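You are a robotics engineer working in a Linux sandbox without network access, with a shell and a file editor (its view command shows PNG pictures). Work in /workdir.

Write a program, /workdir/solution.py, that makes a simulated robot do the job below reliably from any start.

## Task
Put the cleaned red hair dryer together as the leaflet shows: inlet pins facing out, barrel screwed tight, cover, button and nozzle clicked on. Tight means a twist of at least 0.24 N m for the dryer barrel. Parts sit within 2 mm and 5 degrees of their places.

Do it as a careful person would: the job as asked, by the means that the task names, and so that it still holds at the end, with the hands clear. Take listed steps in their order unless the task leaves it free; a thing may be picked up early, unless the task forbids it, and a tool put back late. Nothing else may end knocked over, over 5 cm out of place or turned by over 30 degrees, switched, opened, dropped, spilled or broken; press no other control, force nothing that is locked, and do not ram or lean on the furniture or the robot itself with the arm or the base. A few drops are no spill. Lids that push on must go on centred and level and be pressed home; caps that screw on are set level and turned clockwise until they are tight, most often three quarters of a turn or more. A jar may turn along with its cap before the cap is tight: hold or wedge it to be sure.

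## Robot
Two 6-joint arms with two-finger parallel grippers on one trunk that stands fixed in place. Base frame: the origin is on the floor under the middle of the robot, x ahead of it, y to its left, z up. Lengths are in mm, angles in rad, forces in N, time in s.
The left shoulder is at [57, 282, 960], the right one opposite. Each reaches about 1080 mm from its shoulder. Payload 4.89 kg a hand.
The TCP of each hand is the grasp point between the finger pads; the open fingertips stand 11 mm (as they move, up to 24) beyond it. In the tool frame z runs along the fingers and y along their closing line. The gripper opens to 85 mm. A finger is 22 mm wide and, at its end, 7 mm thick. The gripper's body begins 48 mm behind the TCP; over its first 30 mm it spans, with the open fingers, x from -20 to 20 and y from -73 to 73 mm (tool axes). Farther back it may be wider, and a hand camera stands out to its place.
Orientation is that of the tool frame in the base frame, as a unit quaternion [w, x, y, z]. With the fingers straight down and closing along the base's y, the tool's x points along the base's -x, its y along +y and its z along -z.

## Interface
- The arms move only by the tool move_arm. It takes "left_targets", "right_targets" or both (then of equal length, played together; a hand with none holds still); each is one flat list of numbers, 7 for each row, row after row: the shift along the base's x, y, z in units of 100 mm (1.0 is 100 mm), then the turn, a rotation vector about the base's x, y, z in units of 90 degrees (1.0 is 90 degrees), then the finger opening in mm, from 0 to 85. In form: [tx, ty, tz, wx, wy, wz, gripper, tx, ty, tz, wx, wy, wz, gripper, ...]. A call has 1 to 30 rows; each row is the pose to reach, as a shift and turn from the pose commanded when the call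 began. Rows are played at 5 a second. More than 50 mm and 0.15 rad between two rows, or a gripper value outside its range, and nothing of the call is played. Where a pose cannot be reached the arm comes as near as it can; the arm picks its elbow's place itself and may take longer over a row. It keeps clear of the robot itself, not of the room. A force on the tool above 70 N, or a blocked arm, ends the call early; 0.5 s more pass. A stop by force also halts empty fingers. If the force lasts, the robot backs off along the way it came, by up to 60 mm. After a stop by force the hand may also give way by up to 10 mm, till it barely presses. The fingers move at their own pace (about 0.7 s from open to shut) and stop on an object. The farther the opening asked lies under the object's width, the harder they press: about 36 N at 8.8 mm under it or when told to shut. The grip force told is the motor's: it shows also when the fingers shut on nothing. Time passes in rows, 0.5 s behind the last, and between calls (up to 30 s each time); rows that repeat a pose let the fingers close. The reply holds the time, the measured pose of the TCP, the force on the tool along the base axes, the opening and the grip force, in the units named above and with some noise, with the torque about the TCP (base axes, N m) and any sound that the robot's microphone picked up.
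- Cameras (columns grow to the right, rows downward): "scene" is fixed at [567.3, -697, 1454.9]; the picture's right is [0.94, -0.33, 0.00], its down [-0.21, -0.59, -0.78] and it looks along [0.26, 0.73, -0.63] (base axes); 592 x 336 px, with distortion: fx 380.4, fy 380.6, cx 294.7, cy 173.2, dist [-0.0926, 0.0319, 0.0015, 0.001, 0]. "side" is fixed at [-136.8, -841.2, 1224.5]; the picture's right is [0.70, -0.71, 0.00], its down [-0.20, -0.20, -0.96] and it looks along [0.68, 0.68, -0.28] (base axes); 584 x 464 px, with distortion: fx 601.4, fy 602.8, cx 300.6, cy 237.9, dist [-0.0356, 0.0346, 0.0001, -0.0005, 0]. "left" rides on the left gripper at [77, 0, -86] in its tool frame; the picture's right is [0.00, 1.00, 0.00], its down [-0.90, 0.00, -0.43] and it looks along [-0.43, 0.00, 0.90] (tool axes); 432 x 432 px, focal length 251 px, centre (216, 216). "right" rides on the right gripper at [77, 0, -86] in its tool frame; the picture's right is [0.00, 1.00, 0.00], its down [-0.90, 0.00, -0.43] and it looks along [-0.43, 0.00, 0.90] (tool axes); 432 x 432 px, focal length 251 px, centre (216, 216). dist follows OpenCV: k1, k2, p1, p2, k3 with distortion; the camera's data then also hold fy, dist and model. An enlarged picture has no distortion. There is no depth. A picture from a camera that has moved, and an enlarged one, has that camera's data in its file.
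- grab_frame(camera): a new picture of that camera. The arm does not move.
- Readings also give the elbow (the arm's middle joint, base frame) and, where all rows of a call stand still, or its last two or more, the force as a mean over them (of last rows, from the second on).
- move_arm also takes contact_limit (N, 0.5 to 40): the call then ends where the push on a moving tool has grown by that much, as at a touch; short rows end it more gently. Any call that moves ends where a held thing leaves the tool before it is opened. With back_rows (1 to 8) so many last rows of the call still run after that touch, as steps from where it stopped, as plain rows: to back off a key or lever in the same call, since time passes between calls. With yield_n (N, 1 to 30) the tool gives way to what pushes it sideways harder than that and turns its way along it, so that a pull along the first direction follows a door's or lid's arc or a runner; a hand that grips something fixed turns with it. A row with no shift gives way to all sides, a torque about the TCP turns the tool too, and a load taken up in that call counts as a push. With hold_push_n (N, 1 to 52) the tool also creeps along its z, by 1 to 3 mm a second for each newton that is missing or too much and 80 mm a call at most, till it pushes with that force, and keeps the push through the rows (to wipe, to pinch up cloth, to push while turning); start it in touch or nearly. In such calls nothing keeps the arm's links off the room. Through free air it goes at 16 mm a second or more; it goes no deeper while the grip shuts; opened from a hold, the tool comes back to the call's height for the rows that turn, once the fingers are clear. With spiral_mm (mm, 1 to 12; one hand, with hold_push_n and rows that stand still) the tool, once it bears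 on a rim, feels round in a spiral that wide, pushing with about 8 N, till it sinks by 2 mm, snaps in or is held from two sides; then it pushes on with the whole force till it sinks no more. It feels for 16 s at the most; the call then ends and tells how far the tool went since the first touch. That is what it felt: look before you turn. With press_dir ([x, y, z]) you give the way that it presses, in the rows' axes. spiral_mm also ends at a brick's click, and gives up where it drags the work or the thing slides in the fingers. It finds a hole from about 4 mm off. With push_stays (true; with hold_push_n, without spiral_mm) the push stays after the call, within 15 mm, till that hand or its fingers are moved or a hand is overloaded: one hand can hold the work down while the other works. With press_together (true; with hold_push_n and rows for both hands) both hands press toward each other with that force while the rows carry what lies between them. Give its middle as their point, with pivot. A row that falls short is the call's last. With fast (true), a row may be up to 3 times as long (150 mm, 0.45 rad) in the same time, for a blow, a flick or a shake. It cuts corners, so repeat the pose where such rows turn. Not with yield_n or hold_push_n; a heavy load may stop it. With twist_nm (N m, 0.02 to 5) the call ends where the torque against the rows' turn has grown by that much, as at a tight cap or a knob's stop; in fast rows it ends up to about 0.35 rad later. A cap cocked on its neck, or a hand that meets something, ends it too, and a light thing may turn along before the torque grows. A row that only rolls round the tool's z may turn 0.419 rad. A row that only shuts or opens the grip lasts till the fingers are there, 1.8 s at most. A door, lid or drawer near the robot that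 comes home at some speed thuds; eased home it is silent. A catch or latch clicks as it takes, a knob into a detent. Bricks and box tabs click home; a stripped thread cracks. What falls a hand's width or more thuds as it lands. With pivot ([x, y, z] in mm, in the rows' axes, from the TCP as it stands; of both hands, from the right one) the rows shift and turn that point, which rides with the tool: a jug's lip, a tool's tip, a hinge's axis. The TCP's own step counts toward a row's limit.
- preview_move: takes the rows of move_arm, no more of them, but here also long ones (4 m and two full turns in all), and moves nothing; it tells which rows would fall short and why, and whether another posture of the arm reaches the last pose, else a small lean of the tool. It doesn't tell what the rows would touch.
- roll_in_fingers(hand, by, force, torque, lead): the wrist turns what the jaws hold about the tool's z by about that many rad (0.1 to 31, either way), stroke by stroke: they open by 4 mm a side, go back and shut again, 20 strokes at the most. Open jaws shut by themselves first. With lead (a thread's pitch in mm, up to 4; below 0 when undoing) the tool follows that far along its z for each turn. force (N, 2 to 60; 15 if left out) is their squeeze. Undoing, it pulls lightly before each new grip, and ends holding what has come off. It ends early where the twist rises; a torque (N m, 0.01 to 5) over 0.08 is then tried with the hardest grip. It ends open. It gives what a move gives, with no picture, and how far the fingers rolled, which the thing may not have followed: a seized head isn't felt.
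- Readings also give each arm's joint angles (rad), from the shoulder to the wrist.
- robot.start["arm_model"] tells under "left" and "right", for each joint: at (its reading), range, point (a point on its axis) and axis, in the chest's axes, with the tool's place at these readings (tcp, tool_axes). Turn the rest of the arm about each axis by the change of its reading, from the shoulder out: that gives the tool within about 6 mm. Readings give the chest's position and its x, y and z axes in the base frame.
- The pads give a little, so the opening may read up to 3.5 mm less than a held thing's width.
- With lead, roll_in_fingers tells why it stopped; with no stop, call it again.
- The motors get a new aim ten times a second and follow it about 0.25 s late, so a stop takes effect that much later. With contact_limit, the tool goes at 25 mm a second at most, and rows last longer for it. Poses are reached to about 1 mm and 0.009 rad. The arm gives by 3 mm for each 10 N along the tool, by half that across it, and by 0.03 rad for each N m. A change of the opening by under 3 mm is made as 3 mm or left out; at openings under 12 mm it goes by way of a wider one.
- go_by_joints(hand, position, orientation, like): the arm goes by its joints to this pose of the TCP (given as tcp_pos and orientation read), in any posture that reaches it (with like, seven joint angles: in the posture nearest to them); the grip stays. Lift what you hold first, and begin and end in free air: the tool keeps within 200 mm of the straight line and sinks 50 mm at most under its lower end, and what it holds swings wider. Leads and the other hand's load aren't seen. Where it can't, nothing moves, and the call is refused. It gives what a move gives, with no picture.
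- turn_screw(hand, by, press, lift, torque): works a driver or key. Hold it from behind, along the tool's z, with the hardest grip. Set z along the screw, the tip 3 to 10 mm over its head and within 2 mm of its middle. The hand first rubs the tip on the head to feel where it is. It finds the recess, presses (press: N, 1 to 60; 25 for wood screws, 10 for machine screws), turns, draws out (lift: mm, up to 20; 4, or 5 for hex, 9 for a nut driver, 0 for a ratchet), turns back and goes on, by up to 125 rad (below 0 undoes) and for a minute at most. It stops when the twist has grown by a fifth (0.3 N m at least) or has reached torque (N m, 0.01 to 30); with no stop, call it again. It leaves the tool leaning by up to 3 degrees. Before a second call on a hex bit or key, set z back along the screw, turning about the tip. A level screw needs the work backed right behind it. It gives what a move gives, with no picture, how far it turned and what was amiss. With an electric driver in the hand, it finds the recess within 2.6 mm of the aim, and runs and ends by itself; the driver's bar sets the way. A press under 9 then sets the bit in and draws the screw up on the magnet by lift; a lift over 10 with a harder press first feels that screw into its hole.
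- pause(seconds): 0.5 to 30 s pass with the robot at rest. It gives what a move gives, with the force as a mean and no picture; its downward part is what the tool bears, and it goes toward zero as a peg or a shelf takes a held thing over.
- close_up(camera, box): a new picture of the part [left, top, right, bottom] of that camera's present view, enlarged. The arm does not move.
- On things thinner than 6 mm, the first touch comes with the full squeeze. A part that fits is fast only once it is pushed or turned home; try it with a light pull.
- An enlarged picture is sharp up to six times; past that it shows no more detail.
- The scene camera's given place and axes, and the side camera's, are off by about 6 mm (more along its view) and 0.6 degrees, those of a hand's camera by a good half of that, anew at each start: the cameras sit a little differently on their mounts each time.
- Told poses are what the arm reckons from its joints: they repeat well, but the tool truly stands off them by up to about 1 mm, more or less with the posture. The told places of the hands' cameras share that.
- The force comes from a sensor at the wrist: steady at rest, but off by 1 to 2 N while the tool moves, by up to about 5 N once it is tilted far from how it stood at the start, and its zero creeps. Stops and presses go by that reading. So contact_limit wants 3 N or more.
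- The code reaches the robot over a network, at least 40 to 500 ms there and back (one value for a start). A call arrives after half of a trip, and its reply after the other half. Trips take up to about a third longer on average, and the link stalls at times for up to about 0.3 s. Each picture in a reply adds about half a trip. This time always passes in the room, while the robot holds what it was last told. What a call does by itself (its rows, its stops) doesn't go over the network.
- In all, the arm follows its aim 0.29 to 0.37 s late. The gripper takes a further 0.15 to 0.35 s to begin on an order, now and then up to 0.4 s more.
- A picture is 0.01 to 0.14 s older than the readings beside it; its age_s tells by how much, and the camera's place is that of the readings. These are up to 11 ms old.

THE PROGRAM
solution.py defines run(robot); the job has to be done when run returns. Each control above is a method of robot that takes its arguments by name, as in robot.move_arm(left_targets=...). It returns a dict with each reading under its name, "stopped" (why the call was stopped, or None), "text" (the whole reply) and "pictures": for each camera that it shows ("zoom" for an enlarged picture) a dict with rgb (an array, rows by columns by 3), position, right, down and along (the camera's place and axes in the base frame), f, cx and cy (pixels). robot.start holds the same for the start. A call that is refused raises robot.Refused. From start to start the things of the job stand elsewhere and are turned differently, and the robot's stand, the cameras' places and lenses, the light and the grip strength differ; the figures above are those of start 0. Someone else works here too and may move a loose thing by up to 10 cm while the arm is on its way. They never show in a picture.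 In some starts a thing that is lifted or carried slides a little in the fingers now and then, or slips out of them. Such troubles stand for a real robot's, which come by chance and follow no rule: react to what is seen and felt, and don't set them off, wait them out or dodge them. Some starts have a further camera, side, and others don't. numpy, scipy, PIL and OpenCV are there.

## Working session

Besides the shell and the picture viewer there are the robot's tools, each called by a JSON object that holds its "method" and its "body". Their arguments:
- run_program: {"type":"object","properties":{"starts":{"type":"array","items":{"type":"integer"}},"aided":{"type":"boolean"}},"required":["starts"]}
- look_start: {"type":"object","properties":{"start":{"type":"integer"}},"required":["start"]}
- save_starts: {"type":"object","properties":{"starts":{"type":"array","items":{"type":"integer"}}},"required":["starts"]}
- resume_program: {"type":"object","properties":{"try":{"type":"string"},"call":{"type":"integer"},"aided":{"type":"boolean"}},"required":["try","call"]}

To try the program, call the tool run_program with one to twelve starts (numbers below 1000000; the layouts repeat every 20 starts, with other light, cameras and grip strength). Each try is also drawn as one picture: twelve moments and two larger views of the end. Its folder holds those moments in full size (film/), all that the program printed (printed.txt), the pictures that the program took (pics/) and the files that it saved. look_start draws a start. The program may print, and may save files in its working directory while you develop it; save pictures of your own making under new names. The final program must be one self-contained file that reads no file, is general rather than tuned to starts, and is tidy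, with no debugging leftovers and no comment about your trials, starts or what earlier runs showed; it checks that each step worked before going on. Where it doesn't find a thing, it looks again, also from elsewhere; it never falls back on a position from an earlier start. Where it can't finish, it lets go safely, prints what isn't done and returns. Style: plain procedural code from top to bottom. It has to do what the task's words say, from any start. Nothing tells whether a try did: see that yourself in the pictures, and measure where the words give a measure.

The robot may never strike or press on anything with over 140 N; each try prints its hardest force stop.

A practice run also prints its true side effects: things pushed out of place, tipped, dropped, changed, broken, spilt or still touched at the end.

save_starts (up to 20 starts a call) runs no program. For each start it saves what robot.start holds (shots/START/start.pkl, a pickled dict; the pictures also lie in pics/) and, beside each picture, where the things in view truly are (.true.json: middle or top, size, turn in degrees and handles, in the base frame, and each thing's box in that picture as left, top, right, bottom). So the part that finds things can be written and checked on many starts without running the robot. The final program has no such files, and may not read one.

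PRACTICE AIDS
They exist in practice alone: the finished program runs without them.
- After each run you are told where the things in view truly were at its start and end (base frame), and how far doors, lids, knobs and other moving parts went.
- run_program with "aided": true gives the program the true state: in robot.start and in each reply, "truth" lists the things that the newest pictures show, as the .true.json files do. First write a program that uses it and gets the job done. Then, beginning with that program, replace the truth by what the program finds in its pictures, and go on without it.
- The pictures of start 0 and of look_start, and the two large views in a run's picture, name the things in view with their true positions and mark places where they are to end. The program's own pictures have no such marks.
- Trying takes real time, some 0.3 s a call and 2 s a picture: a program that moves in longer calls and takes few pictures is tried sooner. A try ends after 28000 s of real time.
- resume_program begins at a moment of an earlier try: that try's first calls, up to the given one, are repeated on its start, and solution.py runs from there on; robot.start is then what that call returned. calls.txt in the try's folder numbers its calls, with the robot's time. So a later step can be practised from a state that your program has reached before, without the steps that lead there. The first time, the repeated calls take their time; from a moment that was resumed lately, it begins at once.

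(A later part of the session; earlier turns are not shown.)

```bash
cd /workdir; cat src/55_search.py src/60_motion.py
```

```text
# ---------------------------------------------------------------- searching pictures for things

# log(red / green) and log(blue / green) less the table's, each with its spread; and lightness against the surroundings
COLOURS = dict(red=(0.71, 0.25, -0.14, 0.2, -3, 3), green=(-0.52, 0.18, -0.26, 0.17, -3, 3),
               blue=(-0.4, 0.22, 0.46, 0.24, -3, 3), yellow=(0.17, 0.15, -0.85, 0.35, -3, 3),
               black=(0, 0.13, 0.06, 0.21, -3, -0.6), grey=(0.01, 0.11, 0.03, 0.17, -0.9, -0.1),
               tan=(0.09, 0.09, -0.11, 0.11, -1.1, -0.1), white=(-0.02, 0.08, 0.1, 0.1, 0, 3),
               paper=(-0.03, 0.15, 0.1, 0.15, -0.3, 3))
DIRECTIONS, MARGIN, TILE, TILE_STEP = 8, 100, 48, 3


def layer_pixels(view, points):
    """Where the points lie in a view's layers, which have half its size and a margin."""
    return pixels(view, points) / 2 + MARGIN


def colour_layers(view, pixel):
    """For each colour, how well each pixel goes with it; pixel is the size of one on the table."""
    (hues, light), scale = hues_and_lightness(view["rgb"]), min(1.0, pixel / 2.5)
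    grey = cv2.resize(view["rgb"].mean(2).astype(np.uint8), None, fx=scale, fy=scale, interpolation=cv2.INTER_AREA)
    light = light - np.log(cv2.resize(cv2.medianBlur(grey, 71), light.shape[::-1]).astype(np.float32) + 8)
    u, _, v = np.float32(hues - view["tint"]).transpose(2, 0, 1)
    return {name: np.exp(-0.5 * (((u - u0) / du) ** 2 + ((v - v0) / dv) ** 2) ** 2
                         - 0.5 * ((light - np.clip(light, dark, bright)) / 0.2) ** 2)
            for name, (u0, du, v0, dv, dark, bright) in COLOURS.items()}


def cloth_mask(yellow, pixel):
    """The pixels of yellow patches too large to be a part."""
    mask = cv2.morphologyEx((yellow > 0.3).astype(np.uint8), cv2.MORPH_CLOSE, disc(9 / pixel))
    _, labels, stats, _ = cv2.connectedComponentsWithStats(cv2.morphologyEx(mask, cv2.MORPH_OPEN, disc(6 / pixel)))
    return ((labels > 0) & (stats[labels, cv2.CC_STAT_AREA] > (60 / pixel) ** 2)).astype(np.uint8)


def unexplained(view, known):
    """The pixels that show neither the gripper, nor the cloth, nor any of the known (model, pose) pairs."""
    mask = 1 - view["cloth"]
    for model, pose in list(view["screens"]) + list(known):
        corners = apply(pose, model["faces"])
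        corners = corners[apply(inv(view["eye"]), corners)[..., 2].min(1) > 15]
        for triangle in (pixels(view, corners) / 2).astype(np.int32):
            cv2.fillConvexPoly(mask, triangle, 0)
    return cv2.erode(mask, np.ones((3, 3), np.uint8))


def evidence(view, known):
    """Layers that tell for each pixel: is an edge of each direction near, has it each colour, is it unexplained."""
    if "layers" not in view:
        pixel = (view["eye"][2, 3] - ROOM["table"]) / max(0.5, -view["eye"][2, 2]) / view["f"]
        near = disc(CELL * max(1, 2.2 / pixel))
        edges = []
        for a in np.arange(DIRECTIONS) * np.pi / DIRECTIONS:
            slopes = (cv2.addWeighted(view["gx"], np.cos(b), view["gy"], np.sin(b), 0, dtype=cv2.CV_32F)
                      for b in (a, a + np.pi / 2))
            along, across = (np.sqrt(np.einsum("ijk,ijk->ij", slope, slope)) for slope in slopes)
            clean = np.maximum(0, across - 1.5 * along - 1.5 * view["grain"])
            edges.append(cv2.GaussianBlur(cv2.dilate(clean / (clean + 300), near), (0, 0), 1.0)[::2, ::2].copy())
        colours = colour_layers(view, pixel)
        view["cloth"] = cloth_mask(colours["yellow"], 2 * pixel)
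        view["layers"] = (255 * np.array(edges + list(colours.values()) + [np.ones_like(edges[0])])).astype(np.uint8)
    view["unexplained"] = unexplained(view, known)
    return np.pad(view["layers"] * view["unexplained"], ((0, 0), (MARGIN, MARGIN), (MARGIN, MARGIN)))


@lru_cache(None)
def aspect(name, direction):
    """An even choice of what shows of a model from a direction: edge points, their tangents, skin points, colours."""
    model, eye = MODELS[name], unit(direction) * 2000
    edge = outline(model, np.eye(4), eye)
    length = np.cumsum(model["length"][edge] * np.linalg.norm(np.cross(model["tangents"][edge], unit(eye)), axis=1))
    edge = edge[np.searchsorted(length, (np.arange(64) + 0.5) / 64 * length[-1])]
    facing = np.maximum(0, model["skin_normals"] @ unit(eye))
    skin = np.random.default_rng(0).choice(len(facing), 200, p=facing / facing.sum())
    skin = np.resize(skin[~hidden(model, eye, model["skin"][skin] + 0.3 * model["skin_normals"][skin])], 20)
    colours = [list(COLOURS).index(colour) for colour in model["skin_colours"][skin]]
    return np.concatenate([model["points"][edge], model["skin"][skin]]), model["tangents"][edge], colours


def tile_scores(name, poses, offsets, views, layers):
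    """How well the model goes with the pictures in each of the poses, shifted by each of the offsets."""
    sums = np.zeros((4, len(poses), len(offsets)), np.float32)
    middle = apply(poses[0], MODELS[name]["corners"].mean(0))
    for view, stack in zip(views, layers):
        if not in_picture(view, pixels(view, middle), -25):
            continue
        toward = np.round(3.5 * unit(view["eye"][:3, 3] - middle) @ poses[:, :3, :3]).astype(int)
        points, tangents, colours = (np.array(a) for a in zip(*[aspect(name, tuple(d)) for d in toward]))
        turned = poses[:, :3, :3].transpose(0, 2, 1)
        points = points @ turned + poses[:, None, :3, 3]
        uv = layer_pixels(view, points)
        run = layer_pixels(view, points[:, :64] + tangents @ turned) - uv[:, :64]
        direction = np.round(np.arctan2(run[..., 1], run[..., 0]) * DIRECTIONS / np.pi).astype(int) % DIRECTIONS
        plane, row = stack[0].size, stack.shape[2]
        at = np.clip(uv, 0, row - 1).astype(int) @ (1, row)
        steps = np.round(layer_pixels(view, middle + offsets) - layer_pixels(view, middle)).astype(int) @ (1, row)
        lookups = (at[:, :64] + plane * direction, at[:, :64:4] + plane * (len(stack) - 1),
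                   at[:, 64:] + plane * (DIRECTIONS + colours), at[:, 64::2] + plane * (len(stack) - 1))
        for total, index in zip(sums, lookups):
            for k in range(0, len(poses), 100):
                values = stack.take(index[k:k + 100, :, None] + steps, mode="clip")
                total[k:k + 100] += values.sum(1, np.uint16) / (255 * index.shape[1])
    return sums[0] / (sums[1] + 0.5) * np.minimum(1, sums[2] / (sums[3] + 0.1))


def centred(model, pose):
    """The pose shifted till the model stands over the origin, with its foot at zero."""
    corners = apply(pose, model["corners"])
    low, high = corners.min(0), corners.max(0)
    return shift(*-(low + high)[:2] / 2, -low[2]) @ pose


@lru_cache(None)
def resting_turns(name):
    """The model in all its ways of resting and at close headings, centred over the origin with its foot at zero."""
    model, poses = MODELS[name], []
    for rest in PARTS[name]["rests"] if name in PARTS else [np.eye(4)]:
        pose = centred(model, rest)
        span = PARTS[name]["repeat"] if name in PARTS and abs(rest[2, 2]) > 0.99 else 360
        radius = max(20, np.linalg.norm(apply(pose, model["corners"])[:, :2], axis=1).max())
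        count = int(np.radians(span) * radius / 7) + 1
        poses += [turn(Z, k * span / count) @ pose for k in range(count)]
    return np.array(poses)


def tile_poses(name, spot):
    """The poses that a thing may have near a spot: on the table, on the board, or leaning on the board's edge."""
    turns, on_table = resting_turns(name), shift(spot[0], spot[1], ROOM["table"])
    if name == "housing":
        return shift(z=BOARD_THICKNESS) @ on_table @ turns
    if name == "leaflet":
        return on_table @ turns[turns[:, :3, 0] @ WHERE["board"][:3, 1] > 0.9]
    beyond = board_distance(spot)
    heights = [0] * int(beyond.max() > -TILE / 2) + [BOARD_THICKNESS] * int(beyond.max() < TILE / 2)
    poses = [shift(z=height) @ on_table @ turns for height in heights]
    for k in (0, 1):
        if -TILE * 0.7 < beyond[k] < TILE * 1.2 and beyond[1 - k] < TILE:
            outward = WHERE["board"][:3, k] * np.sign(apply(inv(WHERE["board"]), spot)[k] - BOARD_MIDDLE[k])
            upright = turns[turns[:, 2, 2] > 0.99]
            poses += [shift(z=7) @ on_table @ turn(np.cross(Z, outward), lean) @ upright for lean in (12, 23)]
    return np.concatenate(poses)


@lru_cache(None)
def any_turns(name):
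    """The part in its ways of resting and in many other orientations, centred over the origin with its foot at zero."""
    poses = np.tile(np.eye(4), (400 + 10 * int(PARTS[name]["repeat"]), 1, 1))
    poses[:, :3, :3] = Rotation.random(len(poses), 0).as_matrix()
    return np.array([*resting_turns(name), *[centred(MODELS[name], pose) for pose in poses]])


def perched_poses(name, spot, offsets, heights):
    """Level by level, poses in which a part lies on or leans against the things near a spot, each with its offsets."""
    poses, skin = shift(spot[0], spot[1], ROOM["table"]) @ any_turns(name), MODELS[name]["skin"]
    points = skin[::len(skin) // 60] @ poses[:, :3, :3].transpose(0, 2, 1) + poses[:, None, :3, 3]
    lifts = np.stack([np.sort(heights[cells(points + offset)] - points[..., 2], axis=1)[:, -2] for offset in offsets], 1)
    levels = np.round(np.maximum(lifts, 0) / 6)
    for level in np.unique(levels):
        rows = np.any(levels == level, axis=1)
        yield shift(z=6 * level) @ poses[rows], levels[rows] == level


def likely_spots(name, views, layers, heights):
    """The middles of those tiles of the table where the pictures show edges and the thing's main colour."""
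    model, every = MODELS[name], slice(None, None, int(TILE / CELL))
    colour = max(COLOURS, key=lambda c: np.sum(model["skin_colours"] == c))
    spots = (grid_points() + (heights[..., None] + 20) * Z)[every, every].reshape(-1, 3)
    found, seen = np.zeros((2, len(spots)))
    for view, stack in zip(views, layers):
        uv = pixels(view, spots)
        size = TILE * view["f"] / np.linalg.norm(spots - view["eye"][:3, 3], axis=1) / 2
        edges = stack[:DIRECTIONS].max(0) > 110
        sums = cv2.integral((edges & (stack[DIRECTIONS + list(COLOURS).index(colour)] > 110)).astype(np.uint8))
        (u0, v0), (u1, v1) = (np.clip(layer_pixels(view, spots).T + sign * 0.75 * size, 0, len(edges)).astype(int)
                              for sign in (-1, 1))
        found += in_picture(view, uv, -20) * (sums[v1, u1] - sums[v0, u1] - sums[v1, u0] + sums[v0, u0]) / size ** 2
        seen += in_picture(view, uv, 10)
    return spots[found > 0.02 * np.maximum(seen, 1)]


def colour_match(name, pose, views, others):
    """The share of the model's visible skin that has its colour in the pictures, and is not taken by other things."""
    matches, in_front = [0.0], name in PARTS and over_housing(middle_of(name, pose))
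    for view in views:
        toward = np.round(3.5 * unit(apply(inv(pose), view["eye"][:3, 3]))).astype(int)
        points, _, colours = aspect(name, tuple(toward))
        points = apply(pose, points[64:])
        shows = ~screened(view, points, others)
        u, v = pixels(view, points[shows]).astype(int).T // 2
        layer = DIRECTIONS + np.array(colours)[shows]
        matches += list(view["layers"][layer, v, u] * (1 if in_front else 0.3 + 0.7 * view["unexplained"][v, u]))
    return np.mean(matches) / 255


def in_place(without=()):
    """The (model, pose) pairs of the things whose places are known."""
    return [(MODELS[name], pose) for name, pose in WHERE.items() if name not in without]


def screens_of(name, pose):
    """Those other things that are near enough to hide some of the named one."""
    middle = middle_of(name, pose)
    return [(model, at) for model, at in in_place([name])
            if np.linalg.norm((apply(at, model["corners"]) - middle)[:, :2], axis=1).min() < 110]


def plausibility(name, pose, others, doubt):
    """From 0 to 1: does the part stand free of the others, and does it rest on the ground or on them, within doubt mm?"""
    points, above = skin_of(name, pose)[::10], middle_of(name, pose) + 2000 * Z
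    covered = [hidden(other, apply(inv(at), above), apply(inv(at), points)).mean() for other, at in others]
    gap = off_ground(MODELS[name], pose)
    if gap > 0 and others:
        near = cKDTree(np.concatenate([apply(at, other["skin"][::3]) for other, at in others]))
        gap = min(gap, near.query(points)[0].min())
    return (1 - max(covered, default=0)) / (1 + (gap / doubt) ** 4)


def rated(name, pose, views, width=0.9):
    """A score from 0 to 1 for a pose: do edges and colours go with the pictures, and could the thing lie like that?"""
    others = screens_of(name, pose)
    score = agreement(MODELS[name], pose, views, others, width) * colour_match(name, pose, views, others) ** 0.5
    if name in PARTS:
        score *= plausibility(name, pose, others, 2 + 6.5 * width)
    return score * (1 if pose[2, 2] > 0.8 else 0.9 if pose[2, 2] > -0.7 else 0.7) ** (width / 0.9) ** 2


def rough_matches(name, views, around, reach, avoid, perched):
    """For each tile and each way up, the poses that go best with the pictures, as (score, way up, pose)."""
    layers = [evidence(view, in_place([name, *ASSEMBLED * perched])) for view in views]
    steps = np.arange(TILE_STEP - TILE, TILE, 2 * TILE_STEP) / 2
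    offsets = np.array([(x, y, 0) for x in steps for y in steps])
    table = np.full(GRID_SIZE, ROOM["table"])
    heights = height_map([name]) if "board" in WHERE else table
    taken = np.abs((ROOM["fixed"] if perched else heights) - table) > 45
    for up in np.arange(0, PARTS[name]["snug"] + 1, 8.5) if perched else ():  # in its seat, it is partly hidden
        seats = shift(z=up) @ np.array(seat_poses(name))
        yield 1.0, 9, seats[tile_scores(name, seats, np.zeros((1, 3)), views, layers).argmax()]
    tops = np.minimum(cv2.dilate(heights, disc(TILE / 2)), table + 150)
    for spot in likely_spots(name, views, layers, tops if perched else table):
        free = ~taken[cells(spot + offsets)]
        for place in avoid:
            free &= np.linalg.norm((spot + offsets - place)[:, :2], axis=1) > 15
        if not free.any() or (around is not None and np.linalg.norm((spot - around)[:2]) > reach):
            continue
        for poses, allowed in perched_poses(name, spot, offsets, heights) if perched else [(tile_poses(name, spot), 1)]:
            scores = tile_scores(name, poses, offsets, views, layers) * free * allowed
            ways = np.round(poses[:, 2, :3] / 1.5) @ (1, 3, 9)
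            for way in np.unique(ways):
                for k in np.argsort(-scores.max(1) * (ways == way))[:2]:
                    yield scores[k].max(), way, shift(*offsets[scores[k].argmax()]) @ poses[k]


def search(name, views, around=None, reach=60.0, avoid=(), tries=10, perched=False):
    """The likely poses of a thing in the pictures as (score, pose), the best first.

    It is sought within reach of a point and off the places to avoid; perched, also on top of other things and aslant.
    """
    model, found, tried = MODELS[name], [(0.0, None)], []
    hits = rough_matches(name, views, around, reach, avoid, perched)
    for score, way, pose in sorted(hits, key=lambda hit: -hit[0] * (1.15 if hit[1] == 9 else 1)):
        middle = apply(pose, model["corners"].mean(0))
        if len(tried) == tries or score < 0.8 * found[0][0]:
            break
        if sum(w == way and np.linalg.norm(middle - m) < 20 for w, m in tried) < (3 if way == 9 else 2):
            tried.append((way, middle))
            near = [view for view in views if in_picture(view, pixels(view, middle), -10)]
            stiff = (0.02,) * 6 if perched else (0.02, 0.02, 8, 3, 3, 0.02)
            pose = fit(model, pose, near, screens_of(name, pose), (2.5, 1.6, 1.1, 0.8), stiff)
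            found = sorted(found + [(rated(name, pose, near), pose)], key=lambda option: -option[0])
    return found


def cloth_heights(views):
    """The heights of what the pictures show as a large yellow heap, for each cell of the table."""
    points = grid_points()[::3, ::3]
    heights = np.zeros(points.shape[:2], np.float32)
    for height in range(0, 150, 10):
        shown, seen = np.zeros((2, *heights.shape))
        for view in views:
            uv = pixels(view, points + (ROOM["table"] + height) * Z)
            shown += sample(view["cloth"], uv / 2) * in_picture(view, uv)
            seen += in_picture(view, uv)
        heights[(shown > 0) & (shown == seen)] = ROOM["table"] + height + 10
    return cv2.dilate(cv2.resize(heights, GRID_SIZE[::-1], interpolation=cv2.INTER_NEAREST), disc(6))


def map_room(views):
    """Measures the board and the leaflet, and notes the heights of all that must be left alone."""
    WHERE.pop("sheet", None)
    board, housing = MODELS["board"], in_place(["board"])
    WHERE["board"] = placed(levelled(fit(board, WHERE["housing"], views, housing, (3, 3, 2, 1.2, 0.7), FLAT)),
                            WHERE["housing"][:3, 3])
    for view in views:  # from so far off, each picture is a little out of line with the others
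        view["eye"] = WHERE["board"] @ inv(fit(board, WHERE["board"], [view], housing, (3, 2, 1), FLAT)) @ view["eye"]
    points = grid_points()
    ROOM["fixed"] = ground(points).astype(np.float32)
    behind_board = apply(WHERE["board"], (*BOARD_MIDDLE + (0, BOARD_HALF[1] + 100), 0))
    score, sheet = search("leaflet", views, behind_board, 200)[0]
    if score < 0.2:
        raise Trouble("the leaflet is not seen")
    WHERE["sheet"] = sheet
    along, across, _ = (apply(inv(WHERE["board"]), points) - (*BOARD_MIDDLE, 0)).transpose(2, 0, 1)
    ROOM["fixed"] = np.maximum(ROOM["fixed"], cloth_heights(views))
    ROOM["fixed"][along < -BOARD_HALF[0] - TO_WALL] = 2000
    ROOM["fixed"][across < -BOARD_HALF[1] - TO_TABLE_EDGE] -= 50

# ---------------------------------------------------------------- moving and looking

LINK = dict(robot=None, reading={}, heard=[])
AIM = {}  # the pose that each hand was last told to take
OPENING = {}  # the opening that each hand was last told to have


class Trouble(Exception):
    """A step did not go as planned; the caller looks again and tries anew."""


def act(control, **arguments):
    robot = LINK["robot"]
    try:
        reply = getattr(robot, control)(**arguments)
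    except robot.Refused as refusal:
        raise Trouble(f"{control} was refused: {refusal}") from refusal
    LINK["reading"].update(reply)
    LINK["heard"].append(str(reply.get("heard")))
    return reply


def reading(hand, what):
    return np.array(LINK["reading"][f"{hand}_{what}"], float)


def tool_pose(hand):
    pose = shift(*reading(hand, "tcp_pos"))
    pose[:3, :3] = Rotation.from_quat(np.roll(reading(hand, "orientation"), -1)).as_matrix()
    return pose


def play(hand, poses, opening=None, **options):
    """Plays up to 30 poses as one call, and keeps track of where the hand is aimed."""
    start = AIM[hand]
    opening = OPENING[hand] = OPENING[hand] if opening is None else float(np.clip(opening, 0, 85))
    rows = [[*(pose[:3, 3] - start[:3, 3]) / 100, *rotvec_between(start, pose) / (np.pi / 2), opening] for pose in poses]
    reply = act("move_arm", **{f"{hand}_targets": [float(v) for row in rows for v in row]}, **options)
    now = tool_pose(hand)
    strayed = (np.linalg.norm(now[:3, 3] - poses[-1][:3, 3]) > 2.5
               or np.linalg.norm(rotvec_between(now, poses[-1])) > 0.02)
    if reply["stopped"] or "hold_push_n" in options:
        AIM[hand] = now
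    elif np.linalg.norm(reading(hand, "ft_force")) > 7:  # the arm gives way, but keeps its aim
        AIM[hand] = poses[-1]
    else:
        AIM[hand] = now if strayed else between(poses[-1], now, 0.25)
    return reply


def follow(hand, poses, opening=None, **options):
    """Plays any number of poses through free air."""
    for k in range(0, len(poses), 28):
        reply = play(hand, poses[k:k + 28], opening, **options)
        if reply["stopped"]:
            raise Trouble(f"the {hand} arm was stopped: {reply['stopped']}")
    if np.linalg.norm(tool_pose(hand)[:3, 3] - poses[-1][:3, 3]) > 8:
        raise Trouble(f"the {hand} arm fell short of its goal")


def line(start, end, step):
    count = int(np.clip(np.linalg.norm(end[:3, 3] - start[:3, 3]) / step + 1, 1, 28))
    count = max(count, int(np.linalg.norm(rotvec_between(start, end)) / 0.1) + 1)
    return [between(start, end, k / count) for k in range(1, count + 1)]


def set_fingers(hand, opening):
    return play(hand, [AIM[hand]] * 3, opening)


def travel(hand, goal, opening=None):
    """Takes the hand and what it holds to the goal, clear of everything; the fingers take the opening on the way."""
    other = other_hand(hand)
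    if np.linalg.norm(AIM[other][:3, 3] - parked(other)[:3, 3]) > 30 and not np.allclose(goal, parked(hand)):
        travel(other, parked(other))
    width, maps = float(reading(hand, "width")), relief()
    openings = width, width if opening is None else opening
    way = find_way(hand, AIM[hand], goal, openings, maps, HELD.get(hand))
    if way is None:
        raise Trouble(f"the {hand} arm has no clear way")
    rise, across, descent = way
    if rise and openings[1] > width + 3:
        follow(hand, rise)
    else:
        across = rise + across
    if not descent or clearance(hand, goal, max(openings), over_loose_parts(maps), HELD.get(hand), 10):
        follow(hand, across + descent, opening)
    else:
        follow(hand, across + across[-1:] * (3 - len(across)), opening)
        follow(hand, descent, contact_limit=10)


def photograph(hand, box):
    """An enlarged picture of a box of the hand camera's view, with the fingers noted as hiding part of it."""
    picture = act("close_up", camera=hand, box=[int(v) for v in box])["pictures"]["zoom"]
    view = make_view(picture, tool_pose(hand) @ EYE[hand])
    return dict(view, tint=TINT[hand], screens=[(gripper_shape(round(float(reading(hand, "width")))), tool_pose(hand))])


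def calibrate(hand):
    """Measures how the hand's camera sits, from how it sees the open fingers."""
    pads, EYE[hand] = open_pads_shape(), CAMERA
    boxes = ((80, 170, 352, 432), (60, 245, 195, 380), (237, 245, 372, 380))
    views = [dict(photograph(hand, box), eye=CAMERA, screens=[]) for box in boxes]
    rough = [fit(pads, shift(*offset), views[:1], widths=(4, 3, 2, 1.2, 0.6), stiff=(0.02,) * 3 + (30,) * 3)
             for offset in ((0, 0, 0), (4, 0, 0), (-4, 0, 0), (0, 4, 0), (0, -4, 0))]
    pose = max(rough, key=lambda p: agreement(pads, p, views[:1]))
    pose = fit(pads, pose, views, widths=(0.8, 0.5, 0.3, 0.25, 0.2))
    if agreement(pads, pose, views, width=0.25) < 0.45:
        raise Trouble(f"the {hand} camera does not make out the fingers")
    EYE[hand] = inv(pose) @ CAMERA


def picture_of(hand, points, border=10.0):
    """A picture that just takes in the points and a border round them."""
    q = apply(inv(tool_pose(hand) @ EYE[hand]), points)
    depth = np.maximum(q[:, 2:], 20)
    uv = 216 + 251 * q[:, :2] / depth
    size = int(np.clip(np.ptp(uv, axis=0).max() + 2 * border * 251 / depth.mean(), 72, 432))
    corner = np.clip((uv.min(0) + uv.max(0) - size) / 2, 0, 432 - size).astype(int)
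    return photograph(hand, [*corner, *(corner + size)])


def in_sight(eye, points, heights):
    """The share of the points that nothing in the height map hides from the eye."""
    rays = points[:, None] + np.arange(8, 200, 3.0)[:, None] * unit(eye - points)[:, None]
    return np.mean(np.all(rays[..., 2] > heights[cells(rays)], axis=1))


def viewpoint(hand, points, seen_from=(), without=(), facing=None, slant=40.0):
    """A tool pose whose camera sees the points well, from another side than the rays seen_from, and its ray; or None."""
    maps, clear = over_loose_parts(relief()), height_map(without)
    middle = (points.min(0) + points.max(0)) / 2
    spread = np.linalg.norm(points - middle, axis=1).max()
    probes = points[::max(1, len(points) // 24)]
    options = []
    for yaw, pitch, row, distance in product(range(-150, 180, 20), (10, -5, -20, -35), (120, 195), range(200, 401, 40)):
        tool = turn(Z, yaw) @ turn(Y, pitch) @ DOWN
        ray = unit((tool @ CAMERA)[:3, :3] @ (0, (row - 216) / 251, 1))
        tool = placed(tool, middle - distance * ray - apply(tool, CAMERA[:3, 3]))
        if spread / distance > (0.42 if row < 150 else 0.27) or not posture(hand, tool):
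            continue
        apart = min([angle(ray, d) for d in seen_from] + [50])
        cost = (distance / 120 + abs(angle(ray, -Z) - slant) / 25 + (50 - apart) / 10
                + np.linalg.norm(rotvec_between(AIM[hand], tool)) * 0.25
                + (0 if facing is None else angle(-ray, facing) / 12))
        options.append((cost, tool, ray))
    best = None
    for cost, tool, ray in sorted(options, key=lambda o: o[0]):
        if best and cost > best[0]:
            break
        if clearance(hand, tool, 85, maps, height=17) >= 20:
            cost += 6 * (1 - in_sight(apply(tool, CAMERA[:3, 3]), probes, clear))
            if best is None or cost < best[0]:
                best = cost, tool, ray
    return best and best[1:]


def overview(hand, tool):
    """A sharp picture of all that the camera sees in front of the fingers from this pose, joined from four."""
    travel(hand, tool, 85)
    parts = [[photograph(hand, (left, top, left + 144, top + 144)) for left in (72, 216)] for top in (0, 144)]
    first, rgb = parts[0][0], np.vstack([np.hstack([view["rgb"] for view in row]) for row in parts])
    view = make_view(dict(rgb=rgb, f=first["f"], cx=first["centre"][0], cy=first["centre"][1]), first["eye"])
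    seam = slice(len(rgb) // 2 - 3, len(rgb) // 2 + 3)  # each quarter has an exposure of its own
    view["gx"][:, seam] = view["gy"][seam] = 0
    TINT[hand] = np.median(hues_and_lightness(rgb)[0], (0, 1))
    return dict(view, tint=TINT[hand], screens=first["screens"])


def over_table(y):
    return placed(turn(Y, -8) @ DOWN, (725, y, ROOM["table"] + 395))
```

```bash
cd /workdir; cat src/70_plan.py src/75_look.py
```

```text
# ---------------------------------------------------------------- choosing grasps

FAILED = []  # the tool's poses in grasps that did not work


def room_for_hand(name, grasp, width):
    """Whether the part leaves room for the hand when that holds it in this pose (given in the part's frame)."""
    points = apply(inv(grasp), MODELS[name]["skin"])
    across, beyond = np.abs(points[:, 0]), points[:, 2] - tip_length(width)
    alongside = (across < 12) & (beyond < 1) & (across + beyond < 9.6)
    boxes = gripper_boxes(width)[2:, :, None]
    inside = np.all((points > boxes[:, 0] + 0.5) & (points < boxes[:, 1] - 0.5), axis=2)
    return not inside.any() and np.all(np.abs(points[alongside, 1]) < width / 2 + 0.8)


@lru_cache(None)
def grasps(name):
    """All ways to hold the part: the tool's pose in its frame, the width, how poor the hold is, if it can be fitted."""
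    is_round, found = PARTS[name]["folds"] == 0, []
    for order, p in enumerate(PARTS[name]["pinches"]):
        swings = range(0, 181 if is_round else 360, 10)
        ways = [(0, d, k, True) for k, d in enumerate(p["fitting"])]
        ways += [(swing, d, k, False) for swing in swings for k, d in enumerate(p["depths"])]
        for swing, depth, rank, fitting in ways:
            along = apply(turn(p["axis"], swing), -Z if p["axis"][2] == 0 else X)
            pose = shift(*p["anchor"] + (depth - tip_length(p["width"])) * along)
            pose[:3, :3] = np.stack([np.cross(p["axis"], along), p["axis"], along], 1)
            if fitting or room_for_hand(name, pose, p["width"]):
                found += [dict(pose=turn(Z, yaw) @ pose @ turn(Z, flip), width=p["width"], fitting=fitting,
                               reach=tip_length(p["width"]) - depth, cost=0.6 * rank + 0.3 * min(order, 2))
                          for yaw in range(0, 360 if is_round else 1, 10) for flip in (0, 180)[:2 - (is_round and not swing)]]
    return found


def strain(hand, tool):
    """A small cost for poses near the ends of the arm's reach or its wrist's roll; None if out of reach."""
    arm = posture(hand, tool)
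    return arm and abs(arm["roll"]) / 250 + max(0, arm["span"] - 770) / 40


def doubt(tool):
    """A cost for a grasp that is much like some that have failed."""
    return 3 * sum(np.linalg.norm(pose[:3, 3] - tool[:3, 3]) < 12 and np.linalg.norm(rotvec_between(pose, tool)) < 0.3
                   for pose in FAILED)


def best_opening(hand, tool, width, maps):
    """The opening that leaves most room on the way in to a grasp, and that room; 0 if there is none."""
    best = 0, 0
    if clearance(hand, tool, width, maps):
        for gap in (7, 4.5, 2.5):
            opening = min(85, width + 2 * gap)
            if gap > best[1]:
                room = min(clearance(hand, tool @ shift(z=-back), opening, maps) for back in (0, 12, 25, 40))
                best = max(best, (opening, min(room, gap)), key=lambda option: option[1])
    return best


def seat_poses(name):
    """The part's equal poses in its seat, centred on the part that takes it."""
    base, seat = PARTS[name]["base"], WHERE["housing"] @ PARTS[name]["seat"]
    if base in PARTS and base in ASSEMBLED:
        seat[:2, 3] = (WHERE[base] @ inv(PARTS[base]["seat"]) @ PARTS[name]["seat"])[:2, 3]
    return [seat @ turn(Z, yaw) for yaw in np.arange(0, 360, 360 / (PARTS[name]["folds"] or 24))]


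def nearest_seat(name, pose):
    return min(seat_poses(name), key=lambda seat: np.linalg.norm(rotvec_between(seat, pose)))


def rise_over_seat(name):
    """How far the part has to be over its seat to be clear of what is already assembled."""
    seat = seat_poses(name)[0]
    points = skin_of(name, seat)[::4]
    heights = relief(loose_parts())[2]
    under = np.concatenate([seat[:3, 3] + share * (points - seat[:3, 3]) for share in (1, 0.5, 0.1)])
    return max(0.0, float(heights[cells(under)].max() - points[:, 2].min()))


def guided_height(name):
    """The height over its seat below which the part is guided from the sides."""
    return max(PARTS[name]["snug"] + 1.5, rise_over_seat(name) - 2)


def in_seat(name):
    """Whether the part stands straight in its seat, or only needs pushing down."""
    off = inv(nearest_seat(name, WHERE[name])) @ WHERE[name]
    return (np.hypot(off[0, 3], off[1, 3]) < 3 and off[2, 3] < guided_height(name) + 1 and angle(off[:3, 2], Z) < 8
            and angle(off[:3, 0], X) < 12)


def choose_seat(hand, name, held, width, rise, maps):
    """Of the part's equal seats, the one that the hand gets it into best: (cost, turn about its axis), or None."""
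    options = []
    for k, seat in enumerate(seat_poses(name)):
        tool = shift(z=PARTS[name]["drop"]) @ seat @ inv(held)
        costs = [strain(hand, shift(z=up) @ tool) for up in (0, rise + 20)]
        if None not in costs:
            side_on = abs(tool[:3, 0] @ WHERE["housing"][:3, 0]) * (PARTS[name]["folds"] == 0)
            options.append((max(costs) + 0.3 * side_on, k, tool))
    return next(((cost, k) for cost, k, tool in sorted(options, key=lambda o: o[0])
                 if clearance(hand, tool, width + 10, maps) >= 4), None)


def plan_fitting(name, without=()):
    """The best hand, grasp and opening to take the part in and put it straight into its seat; None if none will do."""
    maps, loose_maps = relief([name, *without]), relief([name, *without, *ASSEMBLED])
    rise, seating, best = rise_over_seat(name), {}, None
    for grasp, hand in product([g for g in grasps(name) if g["fitting"]], HANDS):
        tool = WHERE[name] @ grasp["pose"]
        effort = strain(hand, tool)
        if effort is None or angle(tool[:3, 2], -Z) > 60:
            continue
        key = hand, (grasp["pose"][2, 3] if PARTS[name]["folds"] == 0 else id(grasp))
        if key not in seating:
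            seating[key] = choose_seat(hand, name, inv(grasp["pose"]), grasp["width"], rise, loose_maps)
        if seating[key] is None or (best and grasp["cost"] + effort + seating[key][0] > best["cost"]):
            continue
        opening, room = best_opening(hand, tool, grasp["width"], maps)
        cost = grasp["cost"] + effort + seating[key][0] + doubt(tool) + 7 / max(room, 1e-3) - 1
        if room and (best is None or cost < best["cost"]):
            best = dict(cost=cost, name=name, hand=hand, grasp=grasp, approach=grasp["pose"], opening=opening, rest=None)
    return best


def free_spots(hand, without):
    """Level, free places within easy reach of this hand and of the left one, which reaches all seats; best first."""
    points, heights = grid_points()[::2, ::2], height_map(without)[::2, ::2]
    floor = ground(points)
    uneven = cv2.morphologyEx(floor.astype(np.float32), cv2.MORPH_GRADIENT, np.ones((3, 3))) > 1
    level, free = (cv2.distanceTransform(mask.astype(np.uint8), cv2.DIST_L2, 3) * 2 * CELL
                   for mask in (~uneven, np.abs(heights - floor) < 1))
    merit = np.minimum(free, 100) - np.linalg.norm((points - WHERE["housing"][:3, 3])[..., :2], axis=2) / 12
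    merit -= 2 * np.maximum(0, board_distance(points)[..., 0])
    for arm in (hand, "left"):
        reach = np.linalg.norm((points - shoulder(arm))[..., :2], axis=2)
        merit -= 2 * np.maximum(0, reach - 850) + np.maximum(0, 620 - reach)
    merit[(level < 42) | (free < 45)] = -np.inf
    spots = []
    while len(spots) < 5 and merit.max() > -np.inf:
        at = np.unravel_index(merit.argmax(), merit.shape)
        spots.append(points[at] + floor[at] * Z)
        merit[np.linalg.norm(points - points[at], axis=2) < 60] = -np.inf
    return spots


def choose_spot(hand, name, held, width, rest, spots, maps, spare):
    """A pose in which the hand can stand the part down as it should rest, with some height to spare; or None."""
    middle = apply(rest, MODELS[name]["corners"].mean(0))
    for spot in spots:
        poses = [settled(MODELS[name], shift(*spot) @ turn(Z, yaw) @ shift(*-middle) @ rest) for yaw in range(0, 360, 20)]
        options = [(strain(hand, pose @ inv(held)), k) for k, pose in enumerate(poses)]
        for _, k in sorted((effort + 0.5 * poses[k][0, 2], k) for effort, k in options if effort is not None):
            tool = shift(z=1 - spare) @ poses[k] @ inv(held)
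            away = [tool, tool @ shift(z=-40), shift(z=50) @ tool]
            if clearance(hand, tool, width, maps, (name, held)) and min(clearance(hand, t, width + 14, maps) for t in away) >= 7:
                return poses[k]
    return None


def rests_from(name, grasp):
    """The ways the part may be stood down from this grasp, each with a cost: upright, nearer to that, or as it lies."""
    up = WHERE[name][2, :3]
    tilt, options = angle(up, Z), [(0, np.eye(4))]
    for stop, sign in product(PARTS[name]["stops"], (1, -1)):
        rest = turn(grasp["pose"][:3, 1], sign * stop)
        if stop < tilt - 40 and angle(rest[:3, 2], Z) > 10:
            options.append((4 + stop / 12, rest))
    return options + [(16, align(up, Z))] * int(tilt > 45)


def plan_standing(name, without=()):
    """The best way to take the part and stand it down on a free spot, upright or nearer to that; None if none."""
    maps, spots = relief([name, *without]), {hand: free_spots(hand, [name, *without]) for hand in HANDS}
    options, places, best = [], {}, None
    for grasp, skew in product(grasps(name), (0, 6, -6) if PARTS[name]["folds"] else (0,)):
        approach = grasp["pose"] @ about(grasp["reach"] * Z, turn(X, skew)) if skew else grasp["pose"]
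        tool = WHERE[name] @ approach
        if tool[2, 2] < -0.4 and abs(tool[2, 1]) < 0.5:
            for cost, rest in rests_from(name, grasp):
                leans = np.degrees(np.arccos(np.clip([-tool[2, 2], -(rest @ grasp["pose"])[2, 2]], -1, 1)))
                if leans[1] < 78:
                    cost += grasp["cost"] + leans @ leans / 1500 + 3 * abs(tool[2, 1]) + abs(skew) / 4
                    options.append((cost, grasp, approach, rest))
    for (cost, grasp, approach, rest), hand in product(sorted(options, key=lambda o: o[0]), HANDS):
        tool = WHERE[name] @ approach
        effort = strain(hand, tool)
        if effort is None or (best and cost + effort > best["cost"]):
            continue
        opening, room = best_opening(hand, tool, grasp["width"], maps)
        cost += effort + doubt(tool) + 7 / max(room, 1e-3) - 1
        if room and (best is None or cost < best["cost"]):
            key = hand, *(rest @ grasp["pose"])[2].round(2), grasp["width"], rest[2, 2]
            if key not in places:
                places[key] = choose_spot(hand, name, inv(grasp["pose"]), grasp["width"], rest, spots[hand], maps, 0.7)
            if places[key] is not None:
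                best = dict(cost=cost, name=name, hand=hand, grasp=grasp, approach=approach, opening=opening, rest=rest)
    return best


def plan_next(name, may_fit):
    """The next move toward fitting the part: fitting it, standing it up, or clearing away a part that is in the way."""
    on_dryer = [other for other in loose_parts() if other != name and over_housing(skin_of(other), -3).any()]
    for plan in filter(None, map(plan_standing, on_dryer)):
        return plan
    middles = {n: middle_of(n) for n in loose_parts()}
    places = middles.pop(name), seat_poses(name)[0][:3, 3]
    distance = {n: min(np.linalg.norm((middle - place)[:2]) for place in places) for n, middle in middles.items()}
    neighbours = sorted((n for n in distance if distance[n] < 150), key=distance.get)
    for planner in (plan_fitting, plan_standing) if may_fit else (plan_standing,):
        plan = planner(name)
        if plan is None and neighbours and planner(name, neighbours):
            blocking = list(neighbours)
            for other in neighbours[::-1]:
                if planner(name, [n for n in blocking if n != other]):
                    blocking.remove(other)
            plan = next(filter(None, map(plan_standing, blocking)), None)
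        if plan:
            return plan
    return None


# ---------------------------------------------------------------- finding the housing and the parts

SEARCH_ORDER = ("dryer barrel", "handle cover", "lint filter", "fan switch", "heat switch", "dryer nozzle", "dryer motor",
                "heater coil", "heat sleeve", "hair guard", "front grille", "fan wheel", "cord inlet", "cool button")
MEASURED = set()  # the things whose poses come from close pictures
REFUTED = {name: [] for name in PARTS}  # places where a part seemed to be from afar, but not from close by
FALLEN = {}  # for a part that has slipped out of the fingers and has not been measured since: where that happened


def close_view(name, rays, facing=None):
    """A picture of a thing from another side than the rays so far; its ray is added to them."""
    points = skin_of(name)
    hands = HANDS if middle_of(name)[1] > 0 else HANDS[::-1]
    for hand in hands:
        found = viewpoint(hand, points, rays, [name], facing)
        if found:
            travel(hand, found[0], 85)
            rays.append(found[1])
            return picture_of(hand, points, 22)
    raise Trouble(f"no camera gets a view of the {name}")


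def move_assembly(change):
    for name in ASSEMBLED:
        WHERE[name] = change @ WHERE[name]


def measure_housing():
    """Measures the housing from two sides; gives whether it is about where it was noted."""
    rays = []
    views = [close_view("housing", rays) for _ in range(2)]
    others = screens_of("housing", WHERE["housing"])
    pose = levelled(fit(MODELS["housing"], WHERE["housing"], views, others, stiff=LEVEL))
    if agreement(MODELS["housing"], pose, views, others) < 0.35:
        return False
    move_assembly(pose @ inv(WHERE["housing"]))
    return True


def find_housing():
    """Searches for the housing from above, unless it still stands where it was noted, and measures it."""
    if "housing" in WHERE and measure_housing():
        return
    for hand, y in (("left", 100), ("left", 250), ("right", -50), ("right", -200)):
        score, pose = search("housing", [overview(hand, over_table(y))])[0]
        if score > 0.2:
            move_assembly(levelled(pose) @ inv(WHERE.setdefault("housing", levelled(pose))))
            if measure_housing():
                return
    raise Trouble("the housing is not seen")


def survey(attempt):
    """Pictures of the whole work area from above; each attempt takes them from other places."""
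    aside = shift(*((0, 0), (-60, -60), (35, -30))[attempt % 3])
    rows = [("left", y) for y in (-20, 140, 300)] + [("right", y) for y in (-180, -340, -500)]
    return [overview(hand, aside @ over_table(WHERE["housing"][1, 3] + y)) for hand, y in rows]


def find_parts(views, first=None):
    """Checks the loose parts' noted places in the pictures, and searches for all parts that are not there."""
    for name in loose_parts():
        for view in views:
            evidence(view, in_place([name]))
        pose = fit(MODELS[name], WHERE[name], views, screens_of(name, WHERE[name]), (1.2, 0.8), (3,) * 6)
        if rated(name, pose, views) < 0.3 and not in_seat(name):
            forget(name)
    for name in sorted(SEARCH_ORDER, key=lambda part: part != first):
        if name not in WHERE:
            score, pose = search(name, views, avoid=REFUTED[name])[0]
            if score < (0.42 if name in FALLEN else 0.22):
                rival, perch = search(name, views, FALLEN.get(name), 150, REFUTED[name], 20, perched=True)[0]
                if rival - 0.08 > score:
                    score, pose = rival - 0.08, perch
            if score > 0.22:
                WHERE[name] = pose


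def forget(name):
    WHERE.pop(name, None)
    MEASURED.discard(name)


def best_pose(name, views):
    """The pose near the noted one that goes best with close pictures, and how well it does."""
    model, others = MODELS[name], screens_of(name, WHERE[name])
    found = [pose for _, pose in search(name, views, middle_of(name), 55, tries=6)[:3]]

    def best_fit(starts, widths):
        poses = [fit(model, start, views, others, widths) for start in starts if start is not None]
        return max(poses, key=lambda pose: rated(name, pose, views, widths[-1]))

    pose = best_fit([WHERE[name], *found], (3, 1.6, 0.8, 0.5))
    for _ in range(3):
        before, pose = pose, best_fit([pose @ alike for alike in PARTS[name]["alike"]], (1.0, 0.6, 0.4))
        if np.abs(apply(pose, model["corners"]) - apply(before, model["corners"])).max() < 1:
            break
    if angle(pose[:3, 2], Z) < 10:
        level = fit(model, about(middle_of(name, pose), align(pose[:3, 2], Z)) @ pose, views, others, (1, 0.6, 0.4), LEVEL)
        if agreement(model, level, views, others) > 0.95 * agreement(model, pose, views, others):
            pose = levelled(level)
    return pose, agreement(model, pose, views, others)


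def sign_normal(name, pose):
    return pose[:3, :3] @ PARTS[name]["sign"][0]["normals"][0, 0]


def sign_strength(name, pose, views):
    """The contrast across the rim of the part's sign where this pose has it; None if no picture looks at that face."""
    sign, normal, heights = PARTS[name]["sign"][0], sign_normal(name, pose), height_map([name])
    points, across = apply(pose, sign["points"]), np.cross(sign["tangents"] @ pose[:3, :3].T, normal)
    contrasts = []
    for view in views:
        ray = view["eye"][:3, 3] - points[0]
        if unit(ray) @ normal > 0.4 and in_sight(view["eye"][:3, 3], points, heights) > 0.9 and not screened(view, points).any():
            grey = np.log(cv2.GaussianBlur(view["rgb"].mean(2, np.float32), (0, 0), 0.25 * view["f"] / np.linalg.norm(ray)) + 8)
            profile = sample(grey, pixels(view, np.array([points + d * across for d in (-1.8, -0.6, 0.6, 1.8)])))
            contrasts.append(float(np.mean(np.abs(np.dot((0.5, -1.5, 1.5, -0.5), profile)))))  # a step, not a slope
    return max(contrasts, default=None)


def right_way_round(name, pose, views):
    """The pose that has the part's sign on the right face; and, if that is still open, the side to look from next."""
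    poses = [pose @ way for way in PARTS[name]["sign"][1]]
    shown = [sign_strength(name, way, views) for way in poses]
    strongest, likeliest = max(((s or 0.0, way) for s, way in zip(shown, poses)), key=lambda option: option[0])
    unseen = sorted((way for s, way in zip(shown, poses) if s is None), key=lambda way: -sign_normal(name, way)[2])
    if strongest > PARTS[name]["sign"][2] or not unseen:
        return likeliest, None
    facing = sign_normal(name, unseen[0])
    return unseen[0], (facing if facing[2] > -0.6 else None)


def inspect(name):
    """Measures a loose part from two sides or more. Gives the pictures, and whether it is known which way round it is."""
    rays, facing = [], None
    views = [close_view(name, rays)]
    while len(views) < 5:
        views.append(close_view(name, rays, facing))
        pose, sure = best_pose(name, views)
        if sure < (0.25 if len(views) == 2 else 0.38):
            if name not in MEASURED:
                REFUTED[name] = REFUTED[name][-1:] + [middle_of(name)]
            forget(name)
            raise Trouble(f"the {name} is not where it was")
        if PARTS[name]["sign"]:
            pose, facing = right_way_round(name, pose, views)
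        if name == "cord inlet" and pose[2, 2] < -0.1:  # its top and its bottom are the same
            pose = pose @ about(13 * Z, turn(X, 180))
        WHERE[name] = pose
        if facing is None and (sure > 0.48 or len(views) > 2):
            break
    MEASURED.add(name)
    REFUTED[name] = []
    FALLEN.pop(name, None)
    return views, facing is None
```

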